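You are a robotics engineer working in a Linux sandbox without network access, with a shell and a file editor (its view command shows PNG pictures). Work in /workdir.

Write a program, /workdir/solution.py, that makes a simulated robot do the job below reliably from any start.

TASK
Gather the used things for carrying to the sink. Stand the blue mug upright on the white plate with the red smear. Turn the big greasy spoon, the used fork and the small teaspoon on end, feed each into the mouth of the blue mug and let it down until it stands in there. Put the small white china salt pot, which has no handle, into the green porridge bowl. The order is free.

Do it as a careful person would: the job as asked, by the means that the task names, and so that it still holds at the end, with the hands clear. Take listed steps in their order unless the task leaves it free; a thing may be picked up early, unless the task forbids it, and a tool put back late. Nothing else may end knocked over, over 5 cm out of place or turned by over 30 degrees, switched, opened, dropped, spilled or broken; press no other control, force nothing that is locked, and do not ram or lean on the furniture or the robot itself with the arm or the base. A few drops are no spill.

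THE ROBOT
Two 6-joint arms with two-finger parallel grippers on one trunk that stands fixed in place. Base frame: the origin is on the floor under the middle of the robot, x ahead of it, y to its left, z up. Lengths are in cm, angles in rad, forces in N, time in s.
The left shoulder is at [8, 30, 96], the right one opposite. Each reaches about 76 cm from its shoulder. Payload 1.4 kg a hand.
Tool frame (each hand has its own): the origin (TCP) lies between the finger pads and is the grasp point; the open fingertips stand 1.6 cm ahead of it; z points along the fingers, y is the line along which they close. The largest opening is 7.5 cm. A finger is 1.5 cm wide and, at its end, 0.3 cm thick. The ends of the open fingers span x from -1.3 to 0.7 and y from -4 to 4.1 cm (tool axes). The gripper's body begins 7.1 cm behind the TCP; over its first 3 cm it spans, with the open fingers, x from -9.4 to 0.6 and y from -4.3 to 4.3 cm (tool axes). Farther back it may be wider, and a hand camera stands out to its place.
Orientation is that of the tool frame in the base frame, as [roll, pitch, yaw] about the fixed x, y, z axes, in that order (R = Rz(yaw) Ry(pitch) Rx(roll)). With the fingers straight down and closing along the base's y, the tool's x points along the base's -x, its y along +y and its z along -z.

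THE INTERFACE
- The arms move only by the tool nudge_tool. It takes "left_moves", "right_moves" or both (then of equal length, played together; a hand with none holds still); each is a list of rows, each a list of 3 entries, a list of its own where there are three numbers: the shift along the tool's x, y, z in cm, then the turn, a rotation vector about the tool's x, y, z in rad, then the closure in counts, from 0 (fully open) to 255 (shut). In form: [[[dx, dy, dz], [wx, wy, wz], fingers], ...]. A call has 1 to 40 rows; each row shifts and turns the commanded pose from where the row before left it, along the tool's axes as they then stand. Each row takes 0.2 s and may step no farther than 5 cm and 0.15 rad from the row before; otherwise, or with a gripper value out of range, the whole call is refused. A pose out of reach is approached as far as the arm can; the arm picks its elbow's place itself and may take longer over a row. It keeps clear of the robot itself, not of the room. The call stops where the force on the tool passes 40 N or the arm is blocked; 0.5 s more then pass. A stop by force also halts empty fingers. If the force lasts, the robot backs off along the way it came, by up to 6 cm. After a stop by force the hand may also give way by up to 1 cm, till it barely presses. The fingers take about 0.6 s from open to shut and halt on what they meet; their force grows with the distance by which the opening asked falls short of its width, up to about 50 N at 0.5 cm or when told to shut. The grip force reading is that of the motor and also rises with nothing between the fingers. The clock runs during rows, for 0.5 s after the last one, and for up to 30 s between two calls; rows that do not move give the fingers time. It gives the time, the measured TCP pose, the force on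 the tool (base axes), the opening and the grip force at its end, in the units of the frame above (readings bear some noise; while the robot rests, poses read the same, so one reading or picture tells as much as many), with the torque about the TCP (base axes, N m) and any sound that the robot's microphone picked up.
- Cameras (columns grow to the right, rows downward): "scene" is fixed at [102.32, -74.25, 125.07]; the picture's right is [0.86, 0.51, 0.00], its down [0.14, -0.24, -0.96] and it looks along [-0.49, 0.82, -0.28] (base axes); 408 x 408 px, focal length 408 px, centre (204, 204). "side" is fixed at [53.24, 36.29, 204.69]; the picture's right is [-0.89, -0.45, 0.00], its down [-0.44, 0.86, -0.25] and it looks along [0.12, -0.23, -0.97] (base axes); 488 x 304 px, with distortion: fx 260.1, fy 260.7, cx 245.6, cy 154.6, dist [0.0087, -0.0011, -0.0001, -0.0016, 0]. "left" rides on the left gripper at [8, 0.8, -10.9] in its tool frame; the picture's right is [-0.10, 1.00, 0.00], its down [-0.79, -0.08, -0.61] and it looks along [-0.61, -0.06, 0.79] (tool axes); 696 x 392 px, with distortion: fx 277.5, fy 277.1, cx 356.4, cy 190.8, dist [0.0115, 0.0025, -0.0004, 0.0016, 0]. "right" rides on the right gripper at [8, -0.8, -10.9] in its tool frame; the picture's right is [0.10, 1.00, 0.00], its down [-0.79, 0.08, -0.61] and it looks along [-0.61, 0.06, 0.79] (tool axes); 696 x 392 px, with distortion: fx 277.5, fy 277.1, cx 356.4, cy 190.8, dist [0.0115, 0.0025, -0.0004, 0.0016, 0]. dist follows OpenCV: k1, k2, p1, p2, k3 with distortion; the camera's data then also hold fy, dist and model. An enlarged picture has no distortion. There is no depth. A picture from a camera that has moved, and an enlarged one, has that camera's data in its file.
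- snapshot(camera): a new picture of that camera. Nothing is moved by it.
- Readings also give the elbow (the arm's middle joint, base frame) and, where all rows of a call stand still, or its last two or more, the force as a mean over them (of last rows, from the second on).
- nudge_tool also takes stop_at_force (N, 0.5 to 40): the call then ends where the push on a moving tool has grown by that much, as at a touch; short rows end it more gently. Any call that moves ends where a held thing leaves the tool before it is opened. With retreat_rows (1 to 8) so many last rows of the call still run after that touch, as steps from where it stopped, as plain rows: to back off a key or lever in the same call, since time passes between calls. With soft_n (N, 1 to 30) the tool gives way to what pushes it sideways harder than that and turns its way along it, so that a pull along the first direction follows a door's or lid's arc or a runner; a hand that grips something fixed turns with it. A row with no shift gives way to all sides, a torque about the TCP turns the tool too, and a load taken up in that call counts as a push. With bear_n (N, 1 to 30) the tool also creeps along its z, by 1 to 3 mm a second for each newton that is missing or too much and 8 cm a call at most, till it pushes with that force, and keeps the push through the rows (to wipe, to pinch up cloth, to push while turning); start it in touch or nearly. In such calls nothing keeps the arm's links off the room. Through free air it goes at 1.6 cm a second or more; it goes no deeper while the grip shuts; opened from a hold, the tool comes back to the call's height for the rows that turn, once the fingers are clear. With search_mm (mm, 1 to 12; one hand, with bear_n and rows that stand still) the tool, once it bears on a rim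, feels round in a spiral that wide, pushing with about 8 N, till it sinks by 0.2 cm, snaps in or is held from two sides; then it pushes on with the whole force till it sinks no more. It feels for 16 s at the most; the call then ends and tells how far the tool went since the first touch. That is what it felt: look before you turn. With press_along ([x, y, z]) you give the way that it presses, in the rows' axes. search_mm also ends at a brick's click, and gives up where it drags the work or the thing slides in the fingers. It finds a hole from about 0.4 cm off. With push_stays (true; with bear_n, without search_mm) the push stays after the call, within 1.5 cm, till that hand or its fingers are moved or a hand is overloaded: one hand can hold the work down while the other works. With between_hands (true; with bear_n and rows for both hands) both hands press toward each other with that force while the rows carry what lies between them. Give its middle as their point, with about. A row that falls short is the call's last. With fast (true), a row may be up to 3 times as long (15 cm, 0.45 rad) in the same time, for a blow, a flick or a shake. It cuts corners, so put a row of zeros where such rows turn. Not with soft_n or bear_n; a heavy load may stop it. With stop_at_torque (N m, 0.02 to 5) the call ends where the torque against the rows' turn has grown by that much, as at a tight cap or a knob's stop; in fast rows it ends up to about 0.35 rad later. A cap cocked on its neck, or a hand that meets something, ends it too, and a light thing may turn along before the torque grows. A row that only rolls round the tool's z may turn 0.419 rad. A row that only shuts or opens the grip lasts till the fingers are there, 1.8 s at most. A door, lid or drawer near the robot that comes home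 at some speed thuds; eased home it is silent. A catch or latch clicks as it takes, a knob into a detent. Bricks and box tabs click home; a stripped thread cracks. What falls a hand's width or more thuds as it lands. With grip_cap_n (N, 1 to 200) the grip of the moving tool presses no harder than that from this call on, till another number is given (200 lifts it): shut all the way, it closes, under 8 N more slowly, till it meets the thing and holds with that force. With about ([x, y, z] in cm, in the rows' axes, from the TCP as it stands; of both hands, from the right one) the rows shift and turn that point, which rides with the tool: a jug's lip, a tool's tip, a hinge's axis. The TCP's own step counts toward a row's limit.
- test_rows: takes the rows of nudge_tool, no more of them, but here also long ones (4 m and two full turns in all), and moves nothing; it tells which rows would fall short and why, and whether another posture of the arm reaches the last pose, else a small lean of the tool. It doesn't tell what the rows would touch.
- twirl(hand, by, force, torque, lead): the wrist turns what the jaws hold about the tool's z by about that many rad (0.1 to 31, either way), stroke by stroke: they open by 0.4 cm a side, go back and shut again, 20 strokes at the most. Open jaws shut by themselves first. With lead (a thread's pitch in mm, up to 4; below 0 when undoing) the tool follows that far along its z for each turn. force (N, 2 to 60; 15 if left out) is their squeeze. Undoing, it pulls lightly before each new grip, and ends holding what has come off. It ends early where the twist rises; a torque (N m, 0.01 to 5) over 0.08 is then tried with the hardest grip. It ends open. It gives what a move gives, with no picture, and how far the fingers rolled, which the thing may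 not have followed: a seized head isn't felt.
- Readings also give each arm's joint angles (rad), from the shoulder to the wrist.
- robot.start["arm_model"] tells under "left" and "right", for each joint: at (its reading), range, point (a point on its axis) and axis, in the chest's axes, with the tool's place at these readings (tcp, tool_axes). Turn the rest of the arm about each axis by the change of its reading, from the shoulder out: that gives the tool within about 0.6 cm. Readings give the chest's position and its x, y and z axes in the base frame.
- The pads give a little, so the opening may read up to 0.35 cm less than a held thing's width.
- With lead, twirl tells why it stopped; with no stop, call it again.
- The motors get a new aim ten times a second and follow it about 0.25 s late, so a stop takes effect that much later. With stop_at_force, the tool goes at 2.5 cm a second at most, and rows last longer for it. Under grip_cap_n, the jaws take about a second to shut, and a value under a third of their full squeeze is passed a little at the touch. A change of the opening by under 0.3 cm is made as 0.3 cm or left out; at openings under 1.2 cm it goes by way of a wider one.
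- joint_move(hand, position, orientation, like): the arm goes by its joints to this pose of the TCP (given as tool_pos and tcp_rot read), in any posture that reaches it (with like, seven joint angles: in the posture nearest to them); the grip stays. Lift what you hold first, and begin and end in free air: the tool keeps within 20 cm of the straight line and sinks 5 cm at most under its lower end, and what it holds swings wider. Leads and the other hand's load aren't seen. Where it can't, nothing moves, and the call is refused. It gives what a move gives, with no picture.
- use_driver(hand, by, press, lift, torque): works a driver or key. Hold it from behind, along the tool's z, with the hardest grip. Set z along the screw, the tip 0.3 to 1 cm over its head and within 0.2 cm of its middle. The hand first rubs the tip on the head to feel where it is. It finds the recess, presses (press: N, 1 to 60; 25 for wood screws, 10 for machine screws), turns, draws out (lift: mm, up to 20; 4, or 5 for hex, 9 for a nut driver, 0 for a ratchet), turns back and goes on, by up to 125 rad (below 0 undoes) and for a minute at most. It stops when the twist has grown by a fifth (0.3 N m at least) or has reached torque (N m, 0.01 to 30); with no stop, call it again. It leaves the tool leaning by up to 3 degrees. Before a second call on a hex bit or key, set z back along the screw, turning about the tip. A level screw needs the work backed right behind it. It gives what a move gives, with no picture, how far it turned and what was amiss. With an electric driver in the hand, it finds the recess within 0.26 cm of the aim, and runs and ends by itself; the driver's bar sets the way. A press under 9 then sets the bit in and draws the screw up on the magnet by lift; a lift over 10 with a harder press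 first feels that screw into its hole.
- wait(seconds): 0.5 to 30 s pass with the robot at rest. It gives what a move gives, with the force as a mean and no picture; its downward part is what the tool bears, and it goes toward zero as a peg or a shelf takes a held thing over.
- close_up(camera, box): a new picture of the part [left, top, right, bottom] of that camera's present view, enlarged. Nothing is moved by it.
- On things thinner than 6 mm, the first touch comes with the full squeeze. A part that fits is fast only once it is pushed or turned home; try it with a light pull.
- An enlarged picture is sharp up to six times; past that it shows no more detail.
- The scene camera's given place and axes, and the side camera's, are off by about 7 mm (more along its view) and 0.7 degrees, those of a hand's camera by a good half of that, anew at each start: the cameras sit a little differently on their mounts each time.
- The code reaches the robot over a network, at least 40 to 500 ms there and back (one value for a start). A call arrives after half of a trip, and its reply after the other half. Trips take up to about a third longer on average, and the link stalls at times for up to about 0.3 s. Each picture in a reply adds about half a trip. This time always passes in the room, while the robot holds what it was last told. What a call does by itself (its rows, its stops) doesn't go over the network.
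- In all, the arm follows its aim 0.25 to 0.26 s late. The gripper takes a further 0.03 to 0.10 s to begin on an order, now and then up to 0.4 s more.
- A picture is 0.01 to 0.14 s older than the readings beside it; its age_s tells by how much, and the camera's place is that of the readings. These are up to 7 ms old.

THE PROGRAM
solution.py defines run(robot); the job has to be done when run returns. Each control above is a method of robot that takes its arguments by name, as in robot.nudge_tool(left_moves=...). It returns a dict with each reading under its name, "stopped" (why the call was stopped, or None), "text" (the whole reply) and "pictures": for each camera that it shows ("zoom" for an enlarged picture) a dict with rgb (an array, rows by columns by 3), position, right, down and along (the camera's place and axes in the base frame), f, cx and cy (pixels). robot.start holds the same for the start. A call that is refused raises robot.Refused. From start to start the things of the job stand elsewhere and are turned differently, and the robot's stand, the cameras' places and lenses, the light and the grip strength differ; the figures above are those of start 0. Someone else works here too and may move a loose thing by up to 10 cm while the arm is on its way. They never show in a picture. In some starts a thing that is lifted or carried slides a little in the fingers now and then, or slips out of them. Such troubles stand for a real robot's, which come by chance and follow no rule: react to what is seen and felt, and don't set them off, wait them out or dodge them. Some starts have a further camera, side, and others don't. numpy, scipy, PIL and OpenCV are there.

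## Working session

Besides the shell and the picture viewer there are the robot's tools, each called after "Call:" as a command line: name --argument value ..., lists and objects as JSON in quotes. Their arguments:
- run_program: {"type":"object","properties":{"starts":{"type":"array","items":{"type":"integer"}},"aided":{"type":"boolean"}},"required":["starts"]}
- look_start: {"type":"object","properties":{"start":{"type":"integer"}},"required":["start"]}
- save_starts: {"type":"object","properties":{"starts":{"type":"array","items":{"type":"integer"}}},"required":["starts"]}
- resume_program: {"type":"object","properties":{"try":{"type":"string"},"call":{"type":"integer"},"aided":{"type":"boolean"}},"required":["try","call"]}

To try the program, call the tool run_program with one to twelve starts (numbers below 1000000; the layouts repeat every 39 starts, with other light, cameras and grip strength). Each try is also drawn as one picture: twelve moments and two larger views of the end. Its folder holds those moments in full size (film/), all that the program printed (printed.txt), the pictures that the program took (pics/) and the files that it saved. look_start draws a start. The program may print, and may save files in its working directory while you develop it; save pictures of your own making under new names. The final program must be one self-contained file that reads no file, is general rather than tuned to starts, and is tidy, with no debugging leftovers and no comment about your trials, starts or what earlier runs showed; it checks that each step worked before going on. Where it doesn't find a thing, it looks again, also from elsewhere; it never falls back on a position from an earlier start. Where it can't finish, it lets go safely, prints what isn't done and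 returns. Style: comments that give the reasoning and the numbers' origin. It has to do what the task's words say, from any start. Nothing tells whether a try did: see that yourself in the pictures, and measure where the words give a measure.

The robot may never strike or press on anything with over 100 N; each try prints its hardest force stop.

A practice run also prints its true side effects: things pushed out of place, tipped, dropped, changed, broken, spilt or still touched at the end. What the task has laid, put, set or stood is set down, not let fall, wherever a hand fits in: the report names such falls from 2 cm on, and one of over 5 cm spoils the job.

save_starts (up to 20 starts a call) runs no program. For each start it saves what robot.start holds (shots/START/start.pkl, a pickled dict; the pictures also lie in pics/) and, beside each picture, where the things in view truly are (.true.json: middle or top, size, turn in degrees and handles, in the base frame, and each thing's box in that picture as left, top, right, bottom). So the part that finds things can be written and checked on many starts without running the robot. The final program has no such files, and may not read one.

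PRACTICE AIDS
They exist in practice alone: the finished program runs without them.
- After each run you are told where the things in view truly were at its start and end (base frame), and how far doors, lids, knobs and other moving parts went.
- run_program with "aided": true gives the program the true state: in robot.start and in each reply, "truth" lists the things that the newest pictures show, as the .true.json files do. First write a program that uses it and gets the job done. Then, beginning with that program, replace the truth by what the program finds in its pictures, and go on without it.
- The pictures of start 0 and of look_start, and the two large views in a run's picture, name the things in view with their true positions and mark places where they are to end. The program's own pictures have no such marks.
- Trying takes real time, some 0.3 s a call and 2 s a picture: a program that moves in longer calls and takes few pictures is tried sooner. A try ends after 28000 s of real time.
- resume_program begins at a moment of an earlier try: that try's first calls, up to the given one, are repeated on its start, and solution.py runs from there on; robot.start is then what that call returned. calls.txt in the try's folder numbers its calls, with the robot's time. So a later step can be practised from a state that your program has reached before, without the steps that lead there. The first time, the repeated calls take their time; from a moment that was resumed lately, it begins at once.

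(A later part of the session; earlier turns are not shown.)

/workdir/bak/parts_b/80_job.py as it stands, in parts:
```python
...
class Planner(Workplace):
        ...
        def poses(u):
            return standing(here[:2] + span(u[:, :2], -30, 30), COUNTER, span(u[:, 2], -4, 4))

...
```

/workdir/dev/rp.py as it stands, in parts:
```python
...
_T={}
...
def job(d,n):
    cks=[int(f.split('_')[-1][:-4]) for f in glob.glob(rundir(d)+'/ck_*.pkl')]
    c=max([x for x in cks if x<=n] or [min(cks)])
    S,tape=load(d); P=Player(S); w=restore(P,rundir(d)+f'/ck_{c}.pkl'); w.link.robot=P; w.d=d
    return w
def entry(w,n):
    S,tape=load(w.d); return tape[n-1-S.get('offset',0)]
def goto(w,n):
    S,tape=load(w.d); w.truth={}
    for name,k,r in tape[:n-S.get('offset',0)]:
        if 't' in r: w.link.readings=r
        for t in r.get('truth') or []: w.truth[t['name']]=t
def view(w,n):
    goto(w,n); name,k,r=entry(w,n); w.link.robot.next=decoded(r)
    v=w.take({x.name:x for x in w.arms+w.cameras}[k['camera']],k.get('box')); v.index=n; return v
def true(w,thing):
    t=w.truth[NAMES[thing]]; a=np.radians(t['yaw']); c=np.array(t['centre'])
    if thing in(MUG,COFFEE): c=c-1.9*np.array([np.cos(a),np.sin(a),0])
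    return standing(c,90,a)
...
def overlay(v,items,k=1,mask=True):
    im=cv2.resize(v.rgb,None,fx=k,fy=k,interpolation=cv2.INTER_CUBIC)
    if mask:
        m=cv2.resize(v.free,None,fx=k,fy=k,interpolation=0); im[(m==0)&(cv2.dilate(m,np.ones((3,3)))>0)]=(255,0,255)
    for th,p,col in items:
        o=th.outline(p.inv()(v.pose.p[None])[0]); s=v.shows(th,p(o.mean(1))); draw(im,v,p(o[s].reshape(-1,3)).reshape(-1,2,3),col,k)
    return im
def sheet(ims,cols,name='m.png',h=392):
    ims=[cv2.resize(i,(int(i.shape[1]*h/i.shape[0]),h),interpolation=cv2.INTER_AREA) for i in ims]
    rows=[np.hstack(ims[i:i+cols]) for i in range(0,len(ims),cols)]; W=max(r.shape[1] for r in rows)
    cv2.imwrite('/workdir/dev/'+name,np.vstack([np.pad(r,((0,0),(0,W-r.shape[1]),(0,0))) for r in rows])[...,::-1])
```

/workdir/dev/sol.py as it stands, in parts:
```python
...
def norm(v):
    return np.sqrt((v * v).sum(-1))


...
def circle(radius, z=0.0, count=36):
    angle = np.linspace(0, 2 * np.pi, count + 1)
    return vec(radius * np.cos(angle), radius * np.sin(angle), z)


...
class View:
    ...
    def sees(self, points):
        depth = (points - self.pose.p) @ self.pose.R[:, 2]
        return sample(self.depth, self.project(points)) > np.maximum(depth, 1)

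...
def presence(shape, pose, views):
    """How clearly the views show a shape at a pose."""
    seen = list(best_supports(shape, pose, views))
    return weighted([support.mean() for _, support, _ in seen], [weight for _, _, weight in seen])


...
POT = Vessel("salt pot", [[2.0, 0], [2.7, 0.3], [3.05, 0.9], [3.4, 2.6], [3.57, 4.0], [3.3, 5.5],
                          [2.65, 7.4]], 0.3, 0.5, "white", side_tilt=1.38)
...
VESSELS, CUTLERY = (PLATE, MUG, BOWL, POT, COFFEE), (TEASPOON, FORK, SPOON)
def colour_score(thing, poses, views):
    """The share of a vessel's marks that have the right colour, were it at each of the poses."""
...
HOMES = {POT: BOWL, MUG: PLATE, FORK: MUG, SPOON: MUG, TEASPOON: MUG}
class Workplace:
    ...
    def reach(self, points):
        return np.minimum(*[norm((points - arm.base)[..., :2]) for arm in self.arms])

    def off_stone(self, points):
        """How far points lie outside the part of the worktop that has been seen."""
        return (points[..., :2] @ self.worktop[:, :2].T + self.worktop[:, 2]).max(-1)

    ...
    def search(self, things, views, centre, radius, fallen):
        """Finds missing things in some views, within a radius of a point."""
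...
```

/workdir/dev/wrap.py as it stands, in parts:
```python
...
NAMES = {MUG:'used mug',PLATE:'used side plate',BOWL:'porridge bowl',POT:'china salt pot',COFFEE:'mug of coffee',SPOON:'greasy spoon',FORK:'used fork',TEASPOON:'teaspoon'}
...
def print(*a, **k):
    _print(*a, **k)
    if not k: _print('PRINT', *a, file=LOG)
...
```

Call:
run_program --starts '[145,148,150,151,152,154,156,159,147,129,155,153]' --aided true

```text
start 145: the program ran to its end; ended at 434 s after 249 calls; force stops 0; side effects: none; picture: runs/027_start145/film.png
truly, at the start (base frame, cm): used mug middle [62.7, -21.4, 94.7], turned 146.0 degrees; used side plate middle [52.0, 0.0, 91.0], turned -90.0 degrees; greasy spoon middle [37.4, -15.3, 90.9], turned -89.0 degrees; mug dirty top [64.2, -22.4, 90.7], turned 146.0 degrees; teaspoon middle [47.7, -34.9, 90.7], turned 86.0 degrees; used fork middle [49.3, 19.5, 91.1], turned -90.0 degrees; china salt pot middle [45.6, 36.2, 93.7], turned -43.0 degrees; porridge bowl middle [68.3, 32.5, 93.4], turned -144.0 degrees; top drawer middle [57.5, -41.6, 77.4], slid to 0.0 (shut 0.0, open 42.0); mug of coffee middle [69.0, 11.5, 94.7], turned -120.0 degrees; second drawer middle [57.4, -41.6, 60.9], slid to 0.0 (shut 0.0, open 42.0); right crockery cupboard door middle [37.7, 6.5, 49.0], turned to 0.0 degrees (shut 0.0, open 90.0); kitchen scale tare button middle [64.7, 52.1, 91.9], slid to -0.0 (shut 0.0, open 0.2); side plate middle [55.0, 28.0, 51.8], turned -101.0 degrees
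truly, at the end (base frame, cm): used mug middle [50.7, 0.9, 95.4], turned 161.0 degrees; used side plate middle [52.0, 0.0, 91.0], turned -90.0 degrees; greasy spoon middle [55.2, 1.1, 99.1], turned -175.0 degrees; mug dirty top [52.4, 0.3, 91.3], turned 161.0 degrees; teaspoon middle [53.1, -0.5, 97.6], turned 180.0 degrees; used fork middle [55.4, -0.5, 100.0], turned 170.0 degrees; china salt pot middle [68.5, 32.3, 94.5], turned -33.0 degrees; porridge bowl middle [68.3, 32.5, 93.4], turned -144.0 degrees
truly, parts that move: top drawer slides from 0 (shut) to 420 (open) mm: 0 at the start, 0 to 0 on the way, 0 at the end; second drawer slides from 0 (shut) to 420 (open) mm: 0 at the start, 0 to 0 on the way, 0 at the end; right crockery cupboard door turns from 0 (shut) to 90 (open) degrees: 0 at the start, 0 to 0 on the way, 0 at the end; kitchen scale tare button slides from 0 (shut) to 2 (open) mm: -0 at the start, -0 to -0 on the way, -0 at the end; blender speed dial turns from 0 (shut) to 120 (open) degrees: 0 at the start, 0 to 0 on the way, 0 at the end; dial turns from 0 (shut) to 355 (open) degrees: 0 at the start, 0 to 0 on the way, 0 at the end; kettle switch turns from 0 (shut) to 14 (open) degrees: 0 at the start, 0 to 0 on the way, 0 at the end; kettle lid turns from 0 (shut) to 82 (open) degrees: -0 at the start, -0 to -0 on the way, -0 at the end

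start 148: the program ran to its end; ended at 442 s after 264 calls; force stops 0; side effects: none; picture: runs/027_start148/film.png
truly, at the start (base frame, cm): used mug middle [65.2, -12.4, 94.7], turned -159.0 degrees; used side plate middle [47.0, 15.0, 91.0], turned -90.0 degrees; greasy spoon middle [38.4, -8.7, 90.9], turned -175.0 degrees; mug dirty top [66.9, -11.8, 90.7], turned -159.0 degrees; teaspoon middle [39.9, -17.4, 90.7], turned 178.0 degrees; used fork middle [39.0, 34.4, 91.1], turned -37.0 degrees; china salt pot middle [32.5, 50.5, 93.7], turned -4.0 degrees; porridge bowl middle [60.9, 49.0, 93.4], turned 64.0 degrees; mug of coffee middle [64.0, 26.5, 94.7], turned -120.0 degrees; dish brush middle [57.2, -40.0, 92.0], turned -86.0 degrees; top drawer middle [52.5, -26.6, 77.4], slid to 0.0 (shut 0.0, open 42.0)
truly, at the end (base frame, cm): used mug middle [46.3, 14.0, 95.4], turned -115.0 degrees; used side plate middle [47.0, 15.0, 91.0], turned -90.0 degrees; greasy spoon middle [49.9, 15.9, 99.1], turned 180.0 degrees; mug dirty top [47.0, 15.6, 91.3], turned -115.0 degrees; teaspoon middle [47.9, 16.3, 97.6], turned -166.0 degrees; used fork middle [49.6, 15.1, 99.4], turned 170.0 degrees; china salt pot middle [61.1, 49.2, 94.5], turned -41.0 degrees; porridge bowl middle [60.9, 49.0, 93.4], turned 64.0 degrees; dish brush middle [57.2, -40.0, 92.0], turned -86.0 degrees
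truly, parts that move: top drawer slides from 0 (shut) to 420 (open) mm: 0 at the start, 0 to 0 on the way, 0 at the end; kitchen scale tare button slides from 0 (shut) to 2 (open) mm: -0 at the start, -0 to -0 on the way, -0 at the end; blender speed dial turns from 0 (shut) to 120 (open) degrees: 0 at the start, 0 to 0 on the way, 0 at the end; dial turns from 0 (shut) to 355 (open) degrees: 0 at the start, 0 to 0 on the way, 0 at the end; kettle switch turns from 0 (shut) to 14 (open) degrees: 0 at the start, 0 to 0 on the way, 0 at the end; kettle lid turns from 0 (shut) to 82 (open) degrees: -0 at the start, -0 to -0 on the way, -0 at the end; second drawer slides from 0 (shut) to 420 (open) mm: 0 at the start, 0 to 0 on the way, 0 at the end

start 150: the program ran to its end; ended at 520 s after 278 calls; force stops 0; side effects: none; picture: runs/027_start150/film.png
truly, at the start (base frame, cm): used mug middle [68.2, -17.9, 94.7], turned 147.0 degrees; used side plate middle [57.0, 5.0, 91.0], turned -90.0 degrees; greasy spoon middle [41.1, -12.0, 90.9], turned 85.0 degrees; mug dirty top [69.7, -18.9, 90.7], turned 147.0 degrees; teaspoon middle [45.5, -33.3, 90.7], turned 66.0 degrees; used fork middle [59.9, 30.1, 91.1], turned 104.0 degrees; china salt pot middle [45.8, 34.0, 93.7], turned 171.0 degrees; porridge bowl middle [76.3, 36.8, 93.4], turned 125.0 degrees; top drawer middle [62.5, -36.6, 77.4], slid to 0.0 (shut 0.0, open 42.0); second drawer middle [62.4, -36.6, 60.9], slid to 0.0 (shut 0.0, open 42.0); dish brush middle [67.2, -50.0, 92.0], turned -86.0 degrees
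truly, at the end (base frame, cm): used mug middle [55.8, 5.7, 95.4], turned 157.0 degrees; used side plate middle [57.0, 5.0, 91.0], turned -90.0 degrees; greasy spoon middle [60.4, 5.7, 99.2], turned -178.0 degrees; mug dirty top [57.5, 5.0, 91.3], turned 157.0 degrees; teaspoon middle [58.3, 5.7, 97.7], turned -172.0 degrees; used fork middle [60.0, 4.0, 99.4], turned 160.0 degrees; china salt pot middle [77.0, 37.2, 94.5], turned 157.0 degrees; porridge bowl middle [76.3, 36.8, 93.4], turned 125.0 degrees
truly, parts that move: top drawer slides from 0 (shut) to 420 (open) mm: 0 at the start, 0 to 0 on the way, 0 at the end; second drawer slides from 0 (shut) to 420 (open) mm: 0 at the start, 0 to 0 on the way, 0 at the end; kitchen scale tare button slides from 0 (shut) to 2 (open) mm: -0 at the start, -0 to -0 on the way, -0 at the end; dial turns from 0 (shut) to 355 (open) degrees: 0 at the start, 0 to 0 on the way, 0 at the end; kettle switch turns from 0 (shut) to 14 (open) degrees: 0 at the start, 0 to 0 on the way, 0 at the end; blender speed dial turns from 0 (shut) to 120 (open) degrees: 0 at the start, 0 to 0 on the way, 0 at the end; kettle lid turns from 0 (shut) to 82 (open) degrees: -0 at the start, -0 to -0 on the way, -0 at the end

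start 151: the program ran to its end; ended at 434 s after 245 calls; force stops 0; side effects: none; picture: runs/027_start151/film.png
truly, at the start (base frame, cm): used mug middle [65.1, -39.2, 94.7], turned 61.0 degrees; used side plate middle [47.0, -15.0, 91.0], turned -90.0 degrees; greasy spoon middle [31.9, -24.5, 90.9], turned 86.0 degrees; mug dirty top [64.2, -40.8, 90.7], turned 61.0 degrees; teaspoon middle [34.9, -46.3, 90.7], turned 10.0 degrees; used fork middle [44.3, 4.5, 91.1], turned -90.0 degrees; china salt pot middle [37.2, 24.0, 93.7], turned 11.0 degrees; porridge bowl middle [61.0, 15.2, 93.4], turned 159.0 degrees; kitchen scale tare button middle [59.7, 37.1, 91.9], slid to -0.0 (shut 0.0, open 0.2); top drawer middle [52.5, -56.6, 77.4], slid to 0.0 (shut 0.0, open 42.0); kitchen scale middle [68.0, 43.0, 90.9], turned -87.0 degrees; dish brush middle [57.2, -70.0, 92.0], turned -86.0 degrees
truly, at the end (base frame, cm): used mug middle [47.9, -12.7, 95.4], turned 85.0 degrees; used side plate middle [47.0, -15.0, 91.0], turned -90.0 degrees; greasy spoon middle [50.5, -15.5, 99.2], turned 148.0 degrees; mug dirty top [47.7, -14.5, 91.3], turned 85.0 degrees; teaspoon middle [48.5, -14.9, 98.4], turned 158.0 degrees; used fork middle [49.5, -16.4, 99.4], turned 129.0 degrees; china salt pot middle [61.5, 15.0, 94.5], turned 40.0 degrees; porridge bowl middle [61.0, 15.2, 93.4], turned 159.0 degrees; kitchen scale tare button middle [59.7, 37.1, 91.9], slid to -0.0 (shut 0.0, open 0.2)
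truly, parts that move: kitchen scale tare button slides from 0 (shut) to 2 (open) mm: -0 at the start, -0 to -0 on the way, -0 at the end; top drawer slides from 0 (shut) to 420 (open) mm: 0 at the start, 0 to 0 on the way, 0 at the end; blender speed dial turns from 0 (shut) to 120 (open) degrees: 0 at the start, 0 to 0 on the way, 0 at the end; dial turns from 0 (shut) to 355 (open) degrees: 0 at the start, 0 to 0 on the way, 0 at the end; kettle switch turns from 0 (shut) to 14 (open) degrees: 0 at the start, 0 to 0 on the way, 0 at the end; kettle lid turns from 0 (shut) to 82 (open) degrees: -0 at the start, -0 to -0 on the way, -0 at the end; second drawer slides from 0 (shut) to 420 (open) mm: 0 at the start, 0 to 0 on the way, 0 at the end

start 152: the program ran to its end; ended at 583 s after 274 calls; force stops 0; side effects: none; picture: runs/027_start152/film.png
truly, at the start (base frame, cm): used mug middle [71.3, -21.6, 94.7], turned 47.0 degrees; used side plate middle [50.4, -1.7, 91.0], turned -179.0 degrees; greasy spoon middle [37.5, -25.3, 90.9], turned 105.0 degrees; mug dirty top [70.1, -22.9, 90.7], turned 47.0 degrees; teaspoon middle [52.0, -34.3, 90.7], turned -55.0 degrees; used fork middle [46.1, 27.4, 91.1], turned 35.0 degrees; china salt pot middle [43.3, 40.2, 93.7], turned 19.0 degrees; porridge bowl middle [72.2, 28.4, 93.4], turned 5.0 degrees; top drawer middle [57.5, -41.6, 77.4], slid to 0.0 (shut 0.0, open 42.0); dish brush middle [62.2, -55.0, 92.0], turned -86.0 degrees; second drawer middle [57.4, -41.6, 60.9], slid to 0.0 (shut 0.0, open 42.0); mug of coffee middle [69.0, 11.5, 94.7], turned -120.0 degrees; right crockery cupboard door middle [37.7, 6.5, 49.0], turned to 0.0 degrees (shut 0.0, open 90.0); kitchen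 scale tare button middle [64.7, 52.1, 91.9], slid to -0.0 (shut 0.0, open 0.2)
truly, at the end (base frame, cm): used mug middle [51.6, 0.3, 95.4], turned 64.0 degrees; used side plate middle [50.4, -1.7, 91.0], turned -179.0 degrees; greasy spoon middle [53.7, -1.1, 99.3], turned 163.0 degrees; mug dirty top [50.8, -1.3, 91.3], turned 64.0 degrees; teaspoon middle [51.2, -2.7, 97.5], turned 176.0 degrees; used fork middle [52.4, -3.4, 99.4], turned 124.0 degrees; china salt pot middle [72.8, 28.2, 94.5], turned -50.0 degrees; porridge bowl middle [72.2, 28.4, 93.4], turned 6.0 degrees
truly, parts that move: top drawer slides from 0 (shut) to 420 (open) mm: 0 at the start, 0 to 0 on the way, 0 at the end; second drawer slides from 0 (shut) to 420 (open) mm: 0 at the start, 0 to 0 on the way, 0 at the end; right crockery cupboard door turns from 0 (shut) to 90 (open) degrees: 0 at the start, 0 to 0 on the way, 0 at the end; kitchen scale tare button slides from 0 (shut) to 2 (open) mm: -0 at the start, -0 to -0 on the way, -0 at the end; blender speed dial turns from 0 (shut) to 120 (open) degrees: 0 at the start, 0 to 0 on the way, 0 at the end; dial turns from 0 (shut) to 355 (open) degrees: 0 at the start, 0 to 0 on the way, 0 at the end; kettle switch turns from 0 (shut) to 14 (open) degrees: 0 at the start, 0 to 0 on the way, 0 at the end; kettle lid turns from 0 (shut) to 82 (open) degrees: -0 at the start, -0 to -0 on the way, -0 at the end

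start 154: the program ran to its end; ended at 582 s after 289 calls; force stops 0; side effects: none; picture: runs/027_start154/film.png
truly, at the start (base frame, cm): used mug middle [67.3, -16.2, 94.7], turned -158.0 degrees; used side plate middle [57.0, 10.0, 91.0], turned -90.0 degrees; greasy spoon middle [48.0, -7.7, 90.9], turned 0.0 degrees; mug dirty top [69.0, -15.5, 90.7], turned -158.0 degrees; teaspoon middle [46.0, -23.6, 90.7], turned 145.0 degrees; used fork middle [54.0, 27.4, 91.1], turned -178.0 degrees; china salt pot middle [51.4, 48.4, 93.7], turned 32.0 degrees; porridge bowl middle [68.8, 41.0, 93.4], turned 136.0 degrees; top drawer middle [62.5, -31.6, 77.4], slid to 0.0 (shut 0.0, open 42.0); dish brush middle [67.2, -45.0, 92.0], turned -86.0 degrees; second drawer middle [62.4, -31.6, 60.9], slid to 0.0 (shut 0.0, open 42.0); right crockery cupboard door middle [42.7, 16.5, 49.0], turned to 0.0 degrees (shut 0.0, open 90.0); mug of coffee middle [74.0, 21.5, 94.7], turned -120.0 degrees
truly, at the end (base frame, cm): used mug middle [55.6, 8.8, 95.4], turned -122.0 degrees; used side plate middle [57.0, 10.0, 91.0], turned -90.0 degrees; greasy spoon middle [58.5, 9.1, 99.1], turned 152.0 degrees; mug dirty top [56.5, 10.3, 91.3], turned -122.0 degrees; teaspoon middle [57.4, 10.3, 97.4], turned -120.0 degrees; used fork middle [59.2, 10.6, 99.5], turned -176.0 degrees; china salt pot middle [68.8, 41.0, 94.5], turned 7.0 degrees; porridge bowl middle [68.8, 41.0, 93.4], turned 136.0 degrees
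truly, parts that move: top drawer slides from 0 (shut) to 420 (open) mm: 0 at the start, 0 to 0 on the way, 0 at the end; second drawer slides from 0 (shut) to 420 (open) mm: 0 at the start, 0 to 0 on the way, 0 at the end; right crockery cupboard door turns from 0 (shut) to 90 (open) degrees: 0 at the start, 0 to 0 on the way, 0 at the end; kitchen scale tare button slides from 0 (shut) to 2 (open) mm: -0 at the start, -0 to -0 on the way, -0 at the end; blender speed dial turns from 0 (shut) to 120 (open) degrees: 0 at the start, 0 to 0 on the way, 0 at the end; dial turns from 0 (shut) to 355 (open) degrees: 0 at the start, 0 to 0 on the way, 0 at the end; kettle switch turns from 0 (shut) to 14 (open) degrees: 0 at the start, 0 to 0 on the way, 0 at the end; kettle lid turns from 0 (shut) to 82 (open) degrees: -0 at the start, -0 to -0 on the way, -0 at the end
Setback: the teaspoon does not go down far enough.

start 156: the program ran to its end; ended at 652 s after 381 calls; force stops 0; side effects: none; picture: runs/027_start156/film.png
truly, at the start (base frame, cm): used mug middle [82.9, -24.7, 94.7], turned -112.0 degrees; used side plate middle [61.4, 12.7, 91.0], turned 90.0 degrees; greasy spoon middle [47.8, -11.0, 90.9], turned 73.0 degrees; teaspoon middle [60.7, -21.6, 90.7], turned 33.0 degrees; used fork middle [53.3, 34.3, 91.1], turned 110.0 degrees; china salt pot middle [55.0, 52.6, 93.7], turned 94.0 degrees; porridge bowl middle [79.5, 40.0, 93.4], turned -87.0 degrees; top drawer middle [67.5, -31.6, 77.4], slid to 0.0 (shut 0.0, open 42.0); dish brush middle [72.2, -45.0, 92.0], turned -86.0 degrees; second drawer middle [67.4, -31.6, 60.9], slid to 0.0 (shut 0.0, open 42.0); mug of coffee middle [79.0, 21.5, 94.7], turned -120.0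 degrees; right crockery cupboard door middle [47.7, 16.5, 49.0], turned to 0.0 degrees (shut 0.0, open 90.0)
truly, at the end (base frame, cm): used mug middle [63.6, 12.4, 95.4], turned -26.0 degrees; used side plate middle [61.4, 12.7, 91.0], turned 90.0 degrees; greasy spoon middle [64.6, 12.9, 98.9], turned 179.0 degrees; mug dirty top [62.0, 13.2, 91.3], turned -26.0 degrees; teaspoon middle [62.7, 12.7, 97.5], turned 179.0 degrees; used fork middle [64.2, 11.5, 99.6], turned 132.0 degrees; china salt pot middle [78.9, 40.2, 94.5], turned 105.0 degrees; porridge bowl middle [79.5, 40.0, 93.4], turned -87.0 degrees
truly, parts that move: top drawer slides from 0 (shut) to 420 (open) mm: 0 at the start, 0 to 0 on the way, 0 at the end; second drawer slides from 0 (shut) to 420 (open) mm: 0 at the start, 0 to 0 on the way, 0 at the end; right crockery cupboard door turns from 0 (shut) to 90 (open) degrees: 0 at the start, 0 to 0 on the way, 0 at the end; kitchen scale tare button slides from 0 (shut) to 2 (open) mm: -0 at the start, -0 to -0 on the way, -0 at the end; blender speed dial turns from 0 (shut) to 120 (open) degrees: 0 at the start, 0 to 0 on the way, 0 at the end; dial turns from 0 (shut) to 355 (open) degrees: 0 at the start, 0 to 0 on the way, 0 at the end; kettle lid turns from 0 (shut) to 82 (open) degrees: -0 at the start, -0 to -0 on the way, -0 at the end; kettle switch turns from 0 (shut) to 14 (open) degrees: 0 at the start, 0 to 0 on the way, 0 at the end

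start 159: the program ran to its end; ended at 738 s after 346 calls; force stops 0; side effects: none; picture: runs/027_start159/film.png
truly, at the start (base frame, cm): used mug middle [79.9, -17.4, 94.7], turned -17.0 degrees; used side plate middle [57.0, 15.0, 91.0], turned -90.0 degrees; greasy spoon middle [46.0, -6.0, 90.9], turned 162.0 degrees; mug dirty top [78.2, -16.9, 90.7], turned -17.0 degrees; teaspoon middle [46.6, -19.6, 90.7], turned -129.0 degrees; used fork middle [52.8, 34.7, 91.1], turned 170.0 degrees; china salt pot middle [45.2, 56.4, 93.7], turned 28.0 degrees; porridge bowl middle [73.1, 45.5, 93.4], turned 76.0 degrees; top drawer middle [62.5, -26.6, 77.4], slid to 0.0 (shut 0.0, open 42.0); dish brush middle [67.2, -40.0, 92.0], turned -86.0 degrees; second drawer middle [62.4, -26.6, 60.9], slid to 0.0 (shut 0.0, open 42.0); right crockery cupboard door middle [42.7, 21.5, 49.0], turned to 0.0 degrees (shut 0.0, open 90.0); mug of coffee middle [74.0, 26.5, 94.7], turned -120.0 degrees
truly, at the end (base frame, cm): used mug middle [57.9, 13.5, 95.4], turned -78.0 degrees; used side plate middle [57.0, 15.0, 91.0], turned -90.0 degrees; greasy spoon middle [60.1, 16.6, 99.1], turned -156.0 degrees; mug dirty top [57.6, 15.2, 91.3], turned -78.0 degrees; teaspoon middle [58.3, 15.4, 97.7], turned -163.0 degrees; used fork middle [60.2, 15.8, 99.5], turned -160.0 degrees; china salt pot middle [73.6, 46.1, 94.5], turned 35.0 degrees; porridge bowl middle [73.1, 45.5, 93.4], turned 76.0 degrees
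truly, parts that move: top drawer slides from 0 (shut) to 420 (open) mm: 0 at the start, 0 to 0 on the way, 0 at the end; second drawer slides from 0 (shut) to 420 (open) mm: 0 at the start, 0 to 0 on the way, 0 at the end; right crockery cupboard door turns from 0 (shut) to 90 (open) degrees: 0 at the start, 0 to 0 on the way, 0 at the end; kitchen scale tare button slides from 0 (shut) to 2 (open) mm: -0 at the start, -0 to -0 on the way, -0 at the end; kettle switch turns from 0 (shut) to 14 (open) degrees: 0 at the start, 0 to 0 on the way, 0 at the end; blender speed dial turns from 0 (shut) to 120 (open) degrees: 0 at the start, 0 to 0 on the way, 0 at the end; dial turns from 0 (shut) to 355 (open) degrees: 0 at the start, 0 to 0 on the way, 0 at the end; kettle lid turns from 0 (shut) to 82 (open) degrees: -0 at the start, -0 to -0 on the way, -0 at the end
Setback: no hand gets at the blue mug.

start 147: the program ran to its end; ended at 652 s after 340 calls; force stops 0; side effects: none; picture: runs/027_start147/film.png
truly, at the start (base frame, cm): used mug middle [75.9, -25.7, 94.7], turned -164.0 degrees; used side plate middle [57.0, -5.0, 91.0], turned -90.0 degrees; greasy spoon middle [42.4, -18.0, 90.9], turned 82.0 degrees; mug dirty top [77.6, -25.2, 90.7], turned -164.0 degrees; teaspoon middle [48.3, -40.8, 90.7], turned 38.0 degrees; used fork middle [56.3, 17.0, 91.1], turned -87.0 degrees; china salt pot middle [46.0, 19.7, 93.7], turned 48.0 degrees; porridge bowl middle [71.8, 29.5, 93.4], turned 16.0 degrees; top drawer middle [62.5, -46.6, 77.4], slid to 0.0 (shut 0.0, open 42.0); left crockery cupboard door middle [42.7, 46.2, 49.0], turned to 0.0 degrees (shut 0.0, open 100.0)
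truly, at the end (base frame, cm): used mug middle [55.8, -5.5, 95.4], turned -164.0 degrees; used side plate middle [57.0, -5.0, 91.0], turned -90.0 degrees; greasy spoon middle [60.4, -5.5, 99.1], turned 167.0 degrees; mug dirty top [57.5, -5.0, 91.3], turned -164.0 degrees; teaspoon middle [58.6, -4.5, 97.6], turned 180.0 degrees; used fork middle [60.0, -6.1, 99.4], turned 159.0 degrees; china salt pot middle [72.8, 29.8, 94.5], turned 100.0 degrees; porridge bowl middle [71.8, 29.5, 93.4], turned 16.0 degrees
truly, parts that move: top drawer slides from 0 (shut) to 420 (open) mm: 0 at the start, 0 to 0 on the way, 0 at the end; left crockery cupboard door turns from 0 (shut) to 100 (open) degrees: 0 at the start, 0 to 0 on the way, 0 at the end; kitchen scale tare button slides from 0 (shut) to 2 (open) mm: -0 at the start, -0 to -0 on the way, -0 at the end; blender speed dial turns from 0 (shut) to 120 (open) degrees: 0 at the start, 0 to 0 on the way, 0 at the end; kettle switch turns from 0 (shut) to 14 (open) degrees: 0 at the start, 0 to 0 on the way, 0 at the end; dial turns from 0 (shut) to 355 (open) degrees: 0 at the start, 0 to 0 on the way, 0 at the end; kettle lid turns from 0 (shut) to 82 (open) degrees: -0 at the start, -0 to -0 on the way, -0 at the end; second drawer slides from 0 (shut) to 420 (open) mm: 0 at the start, 0 to 0 on the way, 0 at the end
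Setback: the fork is not where it was.

start 129: the program ran to its end; ended at 547 s after 267 calls; force stops 0; side effects: none; picture: runs/027_start129/film.png
truly, at the start (base frame, cm): used mug middle [70.0, 41.6, 94.7], turned -85.0 degrees; used side plate middle [40.3, 47.4, 91.0], turned -45.0 degrees; greasy spoon middle [49.5, 33.7, 90.9], turned 41.0 degrees; mug dirty top [69.9, 43.4, 90.7], turned -85.0 degrees; teaspoon middle [59.9, 18.3, 90.7], turned 121.0 degrees; used fork middle [18.0, 66.8, 91.1], turned -32.0 degrees; china salt pot middle [10.7, 57.3, 93.7], turned 20.0 degrees; porridge bowl middle [26.2, 84.4, 93.4], turned -88.0 degrees; mug of coffee middle [44.2, 67.5, 94.7], turned -75.0 degrees; dial middle [49.5, 79.2, 94.8], turned to 0.0 degrees (shut 0.0, open 355.0); kitchen timer middle [49.5, 79.2, 91.7], turned -45.0 degrees
truly, at the end (base frame, cm): used mug middle [40.1, 45.8, 95.4], turned -110.0 degrees; used side plate middle [40.3, 47.4, 91.0], turned -45.0 degrees; greasy spoon middle [41.6, 50.3, 99.1], turned -113.0 degrees; mug dirty top [40.8, 47.5, 91.3], turned -110.0 degrees; teaspoon middle [41.5, 48.0, 97.7], turned -122.0 degrees; used fork middle [42.3, 49.6, 99.4], turned -124.0 degrees; china salt pot middle [26.6, 84.7, 94.5], turned -9.0 degrees; porridge bowl middle [26.2, 84.4, 93.4], turned -88.0 degrees; mug of coffee middle [44.2, 67.5, 94.7], turned -75.0 degrees
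truly, parts that move: dial turns from 0 (shut) to 355 (open) degrees: 0 at the start, 0 to 0 on the way, 0 at the end; top drawer slides from 0 (shut) to 420 (open) mm: 0 at the start, 0 to 0 on the way, 0 at the end; kettle switch turns from 0 (shut) to 14 (open) degrees: 0 at the start, 0 to 0 on the way, 0 at the end; kettle lid turns from 0 (shut) to 82 (open) degrees: -0 at the start, -0 to -0 on the way, -0 at the end; blender speed dial turns from 0 (shut) to 120 (open) degrees: 0 at the start, 0 to 0 on the way, 0 at the end; kitchen scale tare button slides from 0 (shut) to 2 (open) mm: -0 at the start, -0 to -0 on the way, -0 at the end; second drawer slides from 0 (shut) to 420 (open) mm: 0 at the start, 0 to 0 on the way, 0 at the end

start 155: the program ran to its end; ended at 664 s after 300 calls; force stops 0; side effects: none; picture: runs/027_start155/film.png
truly, at the start (base frame, cm): used mug middle [41.7, -76.7, 94.7], turned -90.0 degrees; used side plate middle [50.9, -36.8, 91.0], turned -135.0 degrees; greasy spoon middle [38.7, -46.3, 90.9], turned -55.0 degrees; mug dirty top [41.7, -75.0, 90.7], turned -90.0 degrees; teaspoon middle [20.5, -59.1, 90.7], turned 76.0 degrees; used fork middle [59.0, -18.1, 91.1], turned 122.0 degrees; china salt pot middle [63.5, -4.1, 93.7], turned -179.0 degrees; porridge bowl middle [82.2, -25.2, 93.4], turned -26.0 degrees; top drawer middle [25.4, -70.1, 77.4], slid to 0.0 (shut 0.0, open 42.0); dish brush middle [19.2, -82.9, 92.0], turned -131.0 degrees
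truly, at the end (base frame, cm): used mug middle [53.1, -37.8, 95.4], turned -42.0 degrees; used side plate middle [50.9, -36.8, 91.0], turned -135.0 degrees; greasy spoon middle [54.2, -37.9, 99.6], turned 115.0 degrees; mug dirty top [51.8, -36.6, 91.3], turned -42.0 degrees; teaspoon middle [52.0, -36.9, 97.7], turned 147.0 degrees; used fork middle [53.6, -38.5, 99.4], turned 138.0 degrees; china salt pot middle [63.5, -4.1, 93.7], turned -179.0 degrees; porridge bowl middle [82.2, -25.2, 93.4], turned -26.0 degrees; top drawer middle [25.4, -70.1, 77.4], slid to 0.0 (shut 0.0, open 42.0)
truly, parts that move: top drawer slides from 0 (shut) to 420 (open) mm: 0 at the start, 0 to 0 on the way, 0 at the end; dial turns from 0 (shut) to 355 (open) degrees: 0 at the start, 0 to 0 on the way, 0 at the end; kettle switch turns from 0 (shut) to 14 (open) degrees: 0 at the start, 0 to 0 on the way, 0 at the end; kettle lid turns from 0 (shut) to 82 (open) degrees: -0 at the start, -0 to -0 on the way, -0 at the end; spray bottle trigger turns from 0 (shut) to 20 (open) degrees: -0 at the start, -0 to -0 on the way, -0 at the end; blender speed dial turns from 0 (shut) to 120 (open) degrees: 0 at the start, 0 to 0 on the way, 0 at the end; kitchen scale tare button slides from 0 (shut) to 2 (open) mm: -0 at the start, -0 to -0 on the way, -0 at the end; second drawer slides from 0 (shut) to 420 (open) mm: 0 at the start, 0 to 0 on the way, 0 at the end
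Setback: no hand gets at the salt pot.
Setback: no hand gets at the salt pot.
Setback: no hand gets at the salt pot.
Not done: the salt pot has not been put into the green bowl.

start 153: the program ran to its end; ended at 704 s after 377 calls; force stops 0; side effects: none; picture: runs/027_start153/film.png
truly, at the start (base frame, cm): used mug middle [73.3, -34.8, 94.7], turned 132.0 degrees; used side plate middle [62.0, -10.0, 91.0], turned -90.0 degrees; greasy spoon middle [52.5, -37.3, 90.9], turned 177.0 degrees; mug dirty top [74.5, -36.1, 90.7], turned 132.0 degrees; teaspoon middle [53.1, -46.7, 90.7], turned 161.0 degrees; used fork middle [59.3, 9.5, 91.1], turned -90.0 degrees; china salt pot middle [51.3, 11.2, 93.7], turned 162.0 degrees; porridge bowl middle [80.0, 25.1, 93.4], turned -180.0 degrees; left crockery cupboard door middle [47.7, 41.2, 49.0], turned to 0.0 degrees (shut 0.0, open 100.0); top drawer middle [67.5, -51.6, 77.4], slid to 0.0 (shut 0.0, open 42.0)
truly, at the end (base frame, cm): used mug middle [61.1, -8.4, 95.4], turned 131.0 degrees; used side plate middle [62.0, -10.0, 91.0], turned -90.0 degrees; greasy spoon middle [65.9, -10.3, 99.9], turned -164.0 degrees; mug dirty top [62.3, -9.8, 91.3], turned 131.0 degrees; teaspoon middle [63.0, -10.4, 97.2], turned 167.0 degrees; used fork middle [62.6, -7.0, 99.5], turned -88.0 degrees; china salt pot middle [79.6, 24.9, 94.5], turned -129.0 degrees; porridge bowl middle [80.0, 25.1, 93.4], turned -180.0 degrees
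truly, parts that move: left crockery cupboard door turns from 0 (shut) to 100 (open) degrees: 0 at the start, 0 to 0 on the way, 0 at the end; top drawer slides from 0 (shut) to 420 (open) mm: 0 at the start, 0 to 0 on the way, 0 at the end; kitchen scale tare button slides from 0 (shut) to 2 (open) mm: -0 at the start, -0 to -0 on the way, -0 at the end; dial turns from 0 (shut) to 355 (open) degrees: 0 at the start, 0 to 0 on the way, 0 at the end; kettle switch turns from 0 (shut) to 14 (open) degrees: 0 at the start, 0 to 0 on the way, 0 at the end; blender speed dial turns from 0 (shut) to 120 (open) degrees: 0 at the start, 0 to 0 on the way, 0 at the end; kettle lid turns from 0 (shut) to 82 (open) degrees: -0 at the start, -0 to -0 on the way, -0 at the end; second drawer slides from 0 (shut) to 420 (open) mm: 0 at the start, 0 to 0 on the way, 0 at the end
Setback: the right arm was stopped: stopped in row 7 (right hand): the held thing left the tool; the commanded pose is now the measured one.
```

```bash
cd /workdir/dev; ./lg 027_start155 1 45 'settle\|withdraw'; echo -----; ./lg 027_start159 25 80 'settle\|withdraw' | grep -n 'plan_\|PRINT\|draw_mug\|presence blue'
```

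```text
/workdir/runs/027_start155
DROP ('side',)
 presence plate [50.23 -33.82 90.00 y0 t0.0] 0.11 sc:0.11 ERR [-0.7 3. 0. ] y-135.0 t0
 presence plate [50.62 -36.87 90.00 y0 t0.0] 0.68 ERR [-0.3 -0.1 0. ] y-135.0 t0
 presence blue mug [41.09 -75.41 90.00 y-88 t0.0] 0.48 ERR [-0.5 -0.6 0. ] y-90.0 t0
 presence green bowl [81.76 -25.71 90.00 y0 t0.0] 0.51 ERR [-0.4 -0.5 0. ] y-26.0 t0
 presence salt pot [56.65 -10.37 90.00 y0 t0.0] 0.22 ERR [-6.8 -6.3 0. ] y-179.0 t0
 presence yellow mug [72.28 -40.57 90.00 y-164 t0.0] 0.5 ERR [-0.7 -0.4 0. ] y-165.0 t0
0-31 survey() {plate:[50.62 -36.87 90.00 y0 t0.0] blue mug:[41.09 -75.41 90.00 y-88 t0.0] green bowl:[81.76 -25.71 90.00 y0 t0.0] yellow mug:[72.28 -40.57 90.00 y-164 t0.0] teaspoon:[19.85 -59.41 90.0
 presence salt pot [85.20 -31.40 93.60 y69 t79.6] 0.38 ERR [ 23. -23.9 0.6] y-179.0 t0
31-61 seek(salt pot) 
61-61 plan_grasp(salt pot) 
PRINT Setback: no hand gets at the salt pot.
61-61 recover() 
 presence salt pot [86.46 -31.02 93.15 y76 t79.8] 0.29 ERR [ 23.9 -23.4 0.1] y-179.0 t0
 presence salt pot [84.73 -31.63 93.67 y68 t77.1] 0.32 ERR [ 22.6 -24.2 0.8] y-179.0 t0
61-89 seek(salt pot) 
89-89 plan_grasp(salt pot) 
PRINT Setback: no hand gets at the salt pot.
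89-89 recover() 
 presence salt pot [85.34 -31.56 93.96 y74 t80.1] 0.28 ERR [ 22.8 -24. 0.9] y-179.0 t0
 presence salt pot [84.50 -31.85 93.55 y63 t77.9] 0.28 ERR [ 22.7 -24.5 0.6] y-179.0 t0
 presence salt pot [86.82 -30.25 93.75 y83 t81.9] 0.37 ERR [ 23.7 -22.5 0.6] y-179.0 t0
89-151 seek(salt pot) 
151-151 plan_grasp(salt pot) 
PRINT Setback: no hand gets at the salt pot.
151-151 recover() 
151-151 plan_grasp(blue mug) -> (right [43.37 -72.87 98.62 y143 t133.0]) 
-----
1: 59-59 plan_homing(left) 1.50 [73.08 45.61 91.06 y7 t5.3] [72.79 45.54 100.06 y7 t5.3]) 
6: 65-65 plan_homing(left) 1.64 [72.23 45.71 91.06 y7 t5.3] [71.94 45.64 100.06 y7 t5.3]) 
12:81-81 plan_grasp(blue mug) 
13:81-81 plan_draw() 
14:PRINT Setback: no hand gets at the blue mug.
16: presence blue mug [78.01 -16.64 90.00 y-16 t0.0] 0.45 ERR [-0.1 0.2 0. ] y-17.0 t0
18:94-94 plan_grasp(blue mug) 
19:94-94 plan_draw() -> (right Rake [80.01 -21.03 94.81 y101 t107.8] [74.52 -14.93 94.81 y101 t107.8]) 
20: presence blue mug [78.04 -16.99 89.95 y-16 t0.0] 0.37 sc:0.33 le:0.31 ri:0.48 ERR [-0. -0.1 -0. ] y-17.0 t0
21: presence blue mug [78.01 -16.89 89.97 y-16 t0.0] 0.33 sc:0.29 le:0.26 ri:0.42 ERR [-0.1 -0. -0. ] y-17.0 t0
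23:94-114 draw_mug(right Rake [80.01 -21.03 94.81 y101 t107.8] [74.52 -14.93 94.81 y101 t107.8]) 
25: presence blue mug [76.33 -11.91 90.00 y-40 t0.0] 0.58 ERR [ 0.1 -0. 0. ] y-48.0 t0
27:128-128 plan_grasp(blue mug) 
28:128-128 plan_draw() -> (right Rake [78.66 -16.14 94.94 y104 t103.1] [72.67 -10.45 94.94 y104 t103.1]) 
29: presence blue mug [76.41 -11.93 89.90 y-40 t0.0] 0.42 sc:0.42 le:0.35 ri:0.50 ERR [ 0.2 -0.1 -0.1] y-48.0 t0
30: presence blue mug [76.44 -11.88 90.01 y-48 t0.0] 0.36 sc:0.38 le:0.33 ri:0.38 ERR [ 0. -0.2 0. ] y-48.0 t0
```

View /workdir/runs/027_start155/film.png

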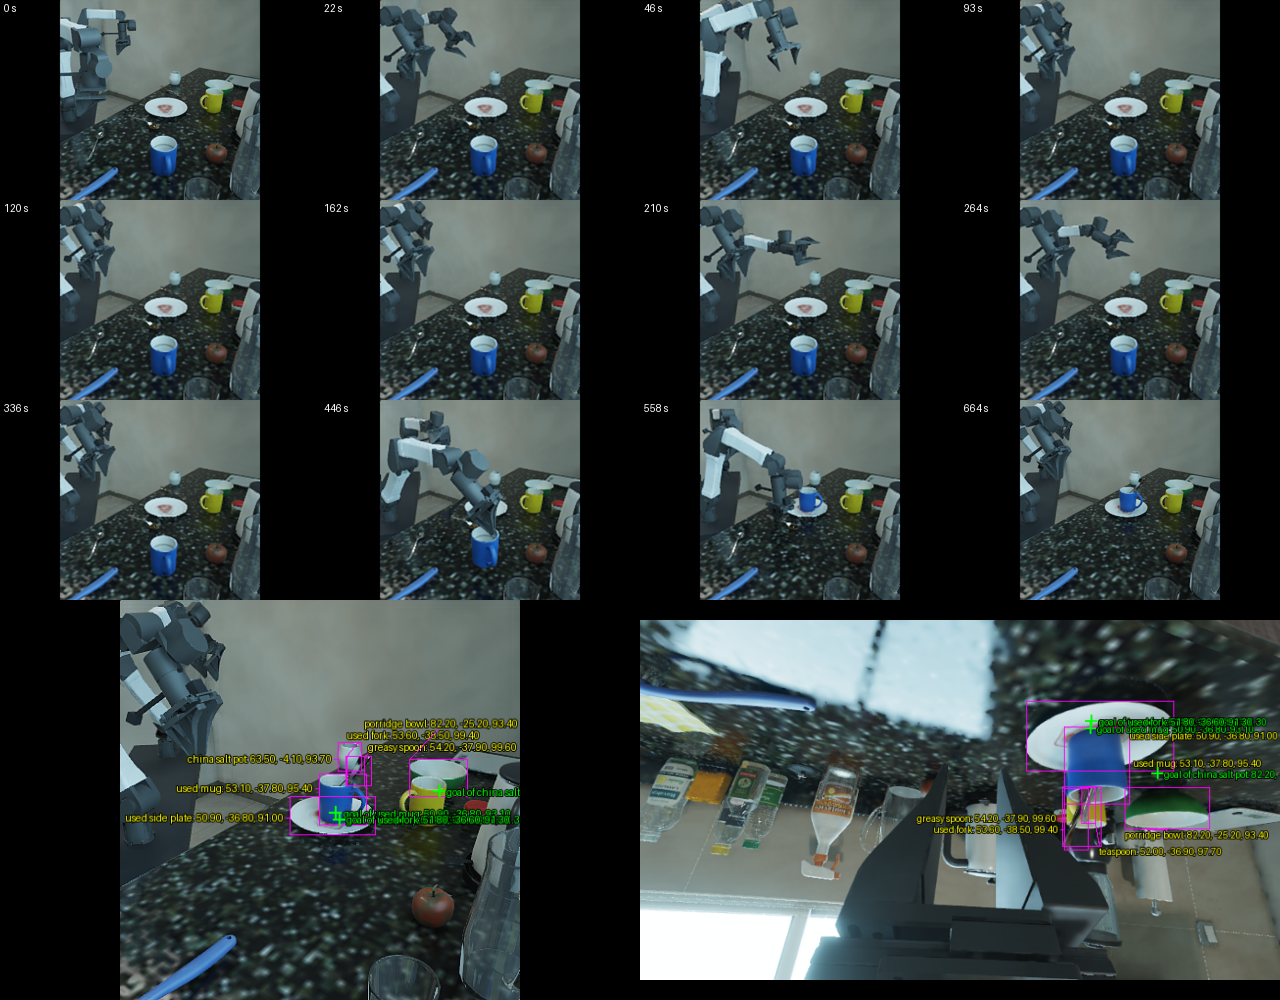

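```bash
cd /workdir/dev; cat > t_a.py <<'EOF'
from rp import *
import glob
w=job('027_start155',31); goto(w,31)
tr=true(w,POT); print('off stone',w.off_stone(tr.p),'reach',w.reach(tr.p))
vs=[view(w,n) for n in range(1,32) if entry(w,n)[0] in('snapshot','close_up')]
print([(v.index,v.source.name,round(float(v.sees(tr(POT.hull)).mean()),1)) for v in vs])
print('presence',presence(POT,tr,vs),'colour',colour_score(POT,tr[None],vs))
im=np.zeros((400,880,3),np.uint8)
def pt(p): return (int((110-p[1])*4),int((95-p[0])*4))
for p in w.stone: cv2.circle(im,pt(p),1,(200,200,200),-1)
for p in w.places[np.abs(w.off_stone(w.places)-7)<0.5]: cv2.circle(im,pt(p),1,(255,0,0),-1)
for p in w.places[np.abs(w.reach(w.places)-62)<0.5]: cv2.circle(im,pt(p),1,(0,0,255),-1)
for t in VESSELS+CUTLERY:
    for p in true(w,t)(t.hull): cv2.circle(im,pt(p),1,(0,255,0),-1)
sheet([im]+[overlay(v,[(POT,tr,(0,255,0))]) for v in vs if v.sees(tr(POT.hull)).mean()>.3][:5],3,h=330)
# margin in all runs
for d in sorted(glob.glob('/workdir/runs/0[12][67]_*')):
    try: x=job(d,0)
    except Exception as e: print(d,e); continue
    n=x.link.readings; c=min(int(f.split('_')[-1][:-4]) for f in glob.glob(d+'/ck_*.pkl')); goto(x,c)
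    o={t.name:float(x.off_stone(true(x,t).p)) for t in HOMES.keys()|HOMES.values() if NAMES[t] in x.truth}; k=max(o,key=o.get)
    print(d[-8:],len(x.cameras),k,round(o[k],1),end=' | '); _T.clear()
EOF
python3 t_a.py
```

```text
off stone 14.442710730753037 reach 63.05071133619351
[(3, 'scene', 1.0), (4, 'scene', 1.0), (6, 'left', 1.0), (8, 'left', 0.2), (10, 'left', 0.0), (12, 'left', 0.0), (14, 'left', 0.0), (16, 'left', 0.0), (19, 'right', 0.0), (21, 'right', 0.2), (23, 'right', 0.0), (25, 'right', 0.0), (27, 'right', 0.0), (30, 'right', 0.0)]
presence 0.6457689928715655 colour [0.89]
start100 2 salt pot 4.5 | Traceback (most recent call last):
  File "/workdir/dev/t_a.py", line 22, in <module>
    print(d[-8:],len(x.cameras),k,round(o[k],1),end=' | '); _T.clear()
                                                            ^^
NameError: name '_T' is not defined
```

View /workdir/dev/m.png

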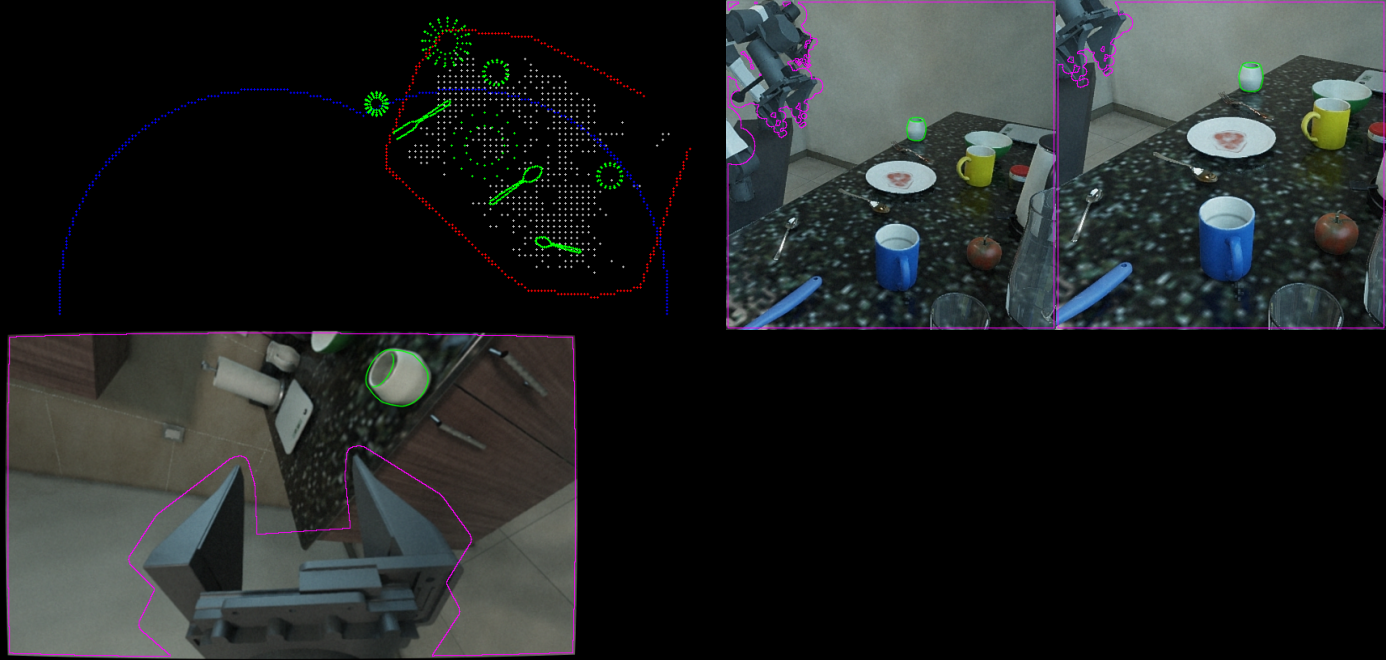

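```bash
cd /workdir/dev; cat > t_wide.py <<'EOF'
"""search on the recorded surveys with a wide margin"""
from rp import *
import rp, glob
M=float(sys.argv[2])
for d in sorted(glob.glob('/workdir/runs/0[12][67]_*'))[int(sys.argv[1])::2]:
    c=min(int(f.split('_')[-1][:-4]) for f in glob.glob(d+'/ck_*.pkl')); w=job(d,c); goto(w,c); T=dict(w.truth)
    o={t.name:float(w.off_stone(true(w,t).p)) for t in HOMES.keys()|HOMES.values() if NAMES[t] in T}; k=max(o,key=o.get)
    w.poses={}; w.missing=set(VESSELS+CUTLERY)
    vs=[view(w,n) for n in range(1,c+1) if entry(w,n)[0] in('snapshot','close_up')][len(w.cameras):]
    goto(w,c); w.worktop=w.worktop-[0,0,M-7]; t0=time.time()
    w.search(VESSELS+CUTLERY,vs,np.zeros(3),200,False)
    bad=[]
    for t in VESSELS+CUTLERY:
        if t not in w.poses: bad.append(t.name+' missing'+('' if NAMES[t] in T else '(unseen)'))
        elif NAMES[t] in T and norm((w.poses[t].p-true(w,t).p)[:2])>1.6: bad.append('%s off %.1f'%(t.name,norm((w.poses[t].p-true(w,t).p)[:2])))
    sys.stdout.write('%s cams %d worst %s %.1f | %s %.0fs\n'%(d[-12:],len(w.cameras),k,o[k],bad,time.time()-t0)); sys.stdout.flush(); rp._T.clear()
EOF
(OMP_NUM_THREADS=1 python3 t_wide.py 0 25 > dry0.txt 2>&1 &); OMP_NUM_THREADS=1 timeout 560 python3 t_wide.py 1 25 > dry1.txt 2>&1; cat dry0.txt dry1.txt
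```

```text
Traceback (most recent call last):
  File "/workdir/dev/t_wide.py", line 6, in <module>
    c=min(int(f.split('_')[-1][:-4]) for f in glob.glob(d+'/ck_*.pkl')); w=job(d,c); goto(w,c); T=dict(w.truth)
                                                                           ~~~^^^^^
  File "/workdir/dev/rp.py", line 25, in job
    S,tape=load(d); P=Player(S); w=restore(P,rundir(d)+f'/ck_{c}.pkl'); w.link.robot=P; w.d=d
           ~~~~^^^
  File "/workdir/dev/rp.py", line 11, in load
    S,tape=pickle.load(open(rundir(d)+'/tape.pkl','rb')); _T[d]=S,tape
                       ~~~~^^^^^^^^^^^^^^^^^^^^^^^^^^^^
FileNotFoundError: [Errno 2] No such file or directory: '/workdir/runs/016_start107/tape.pkl'
```

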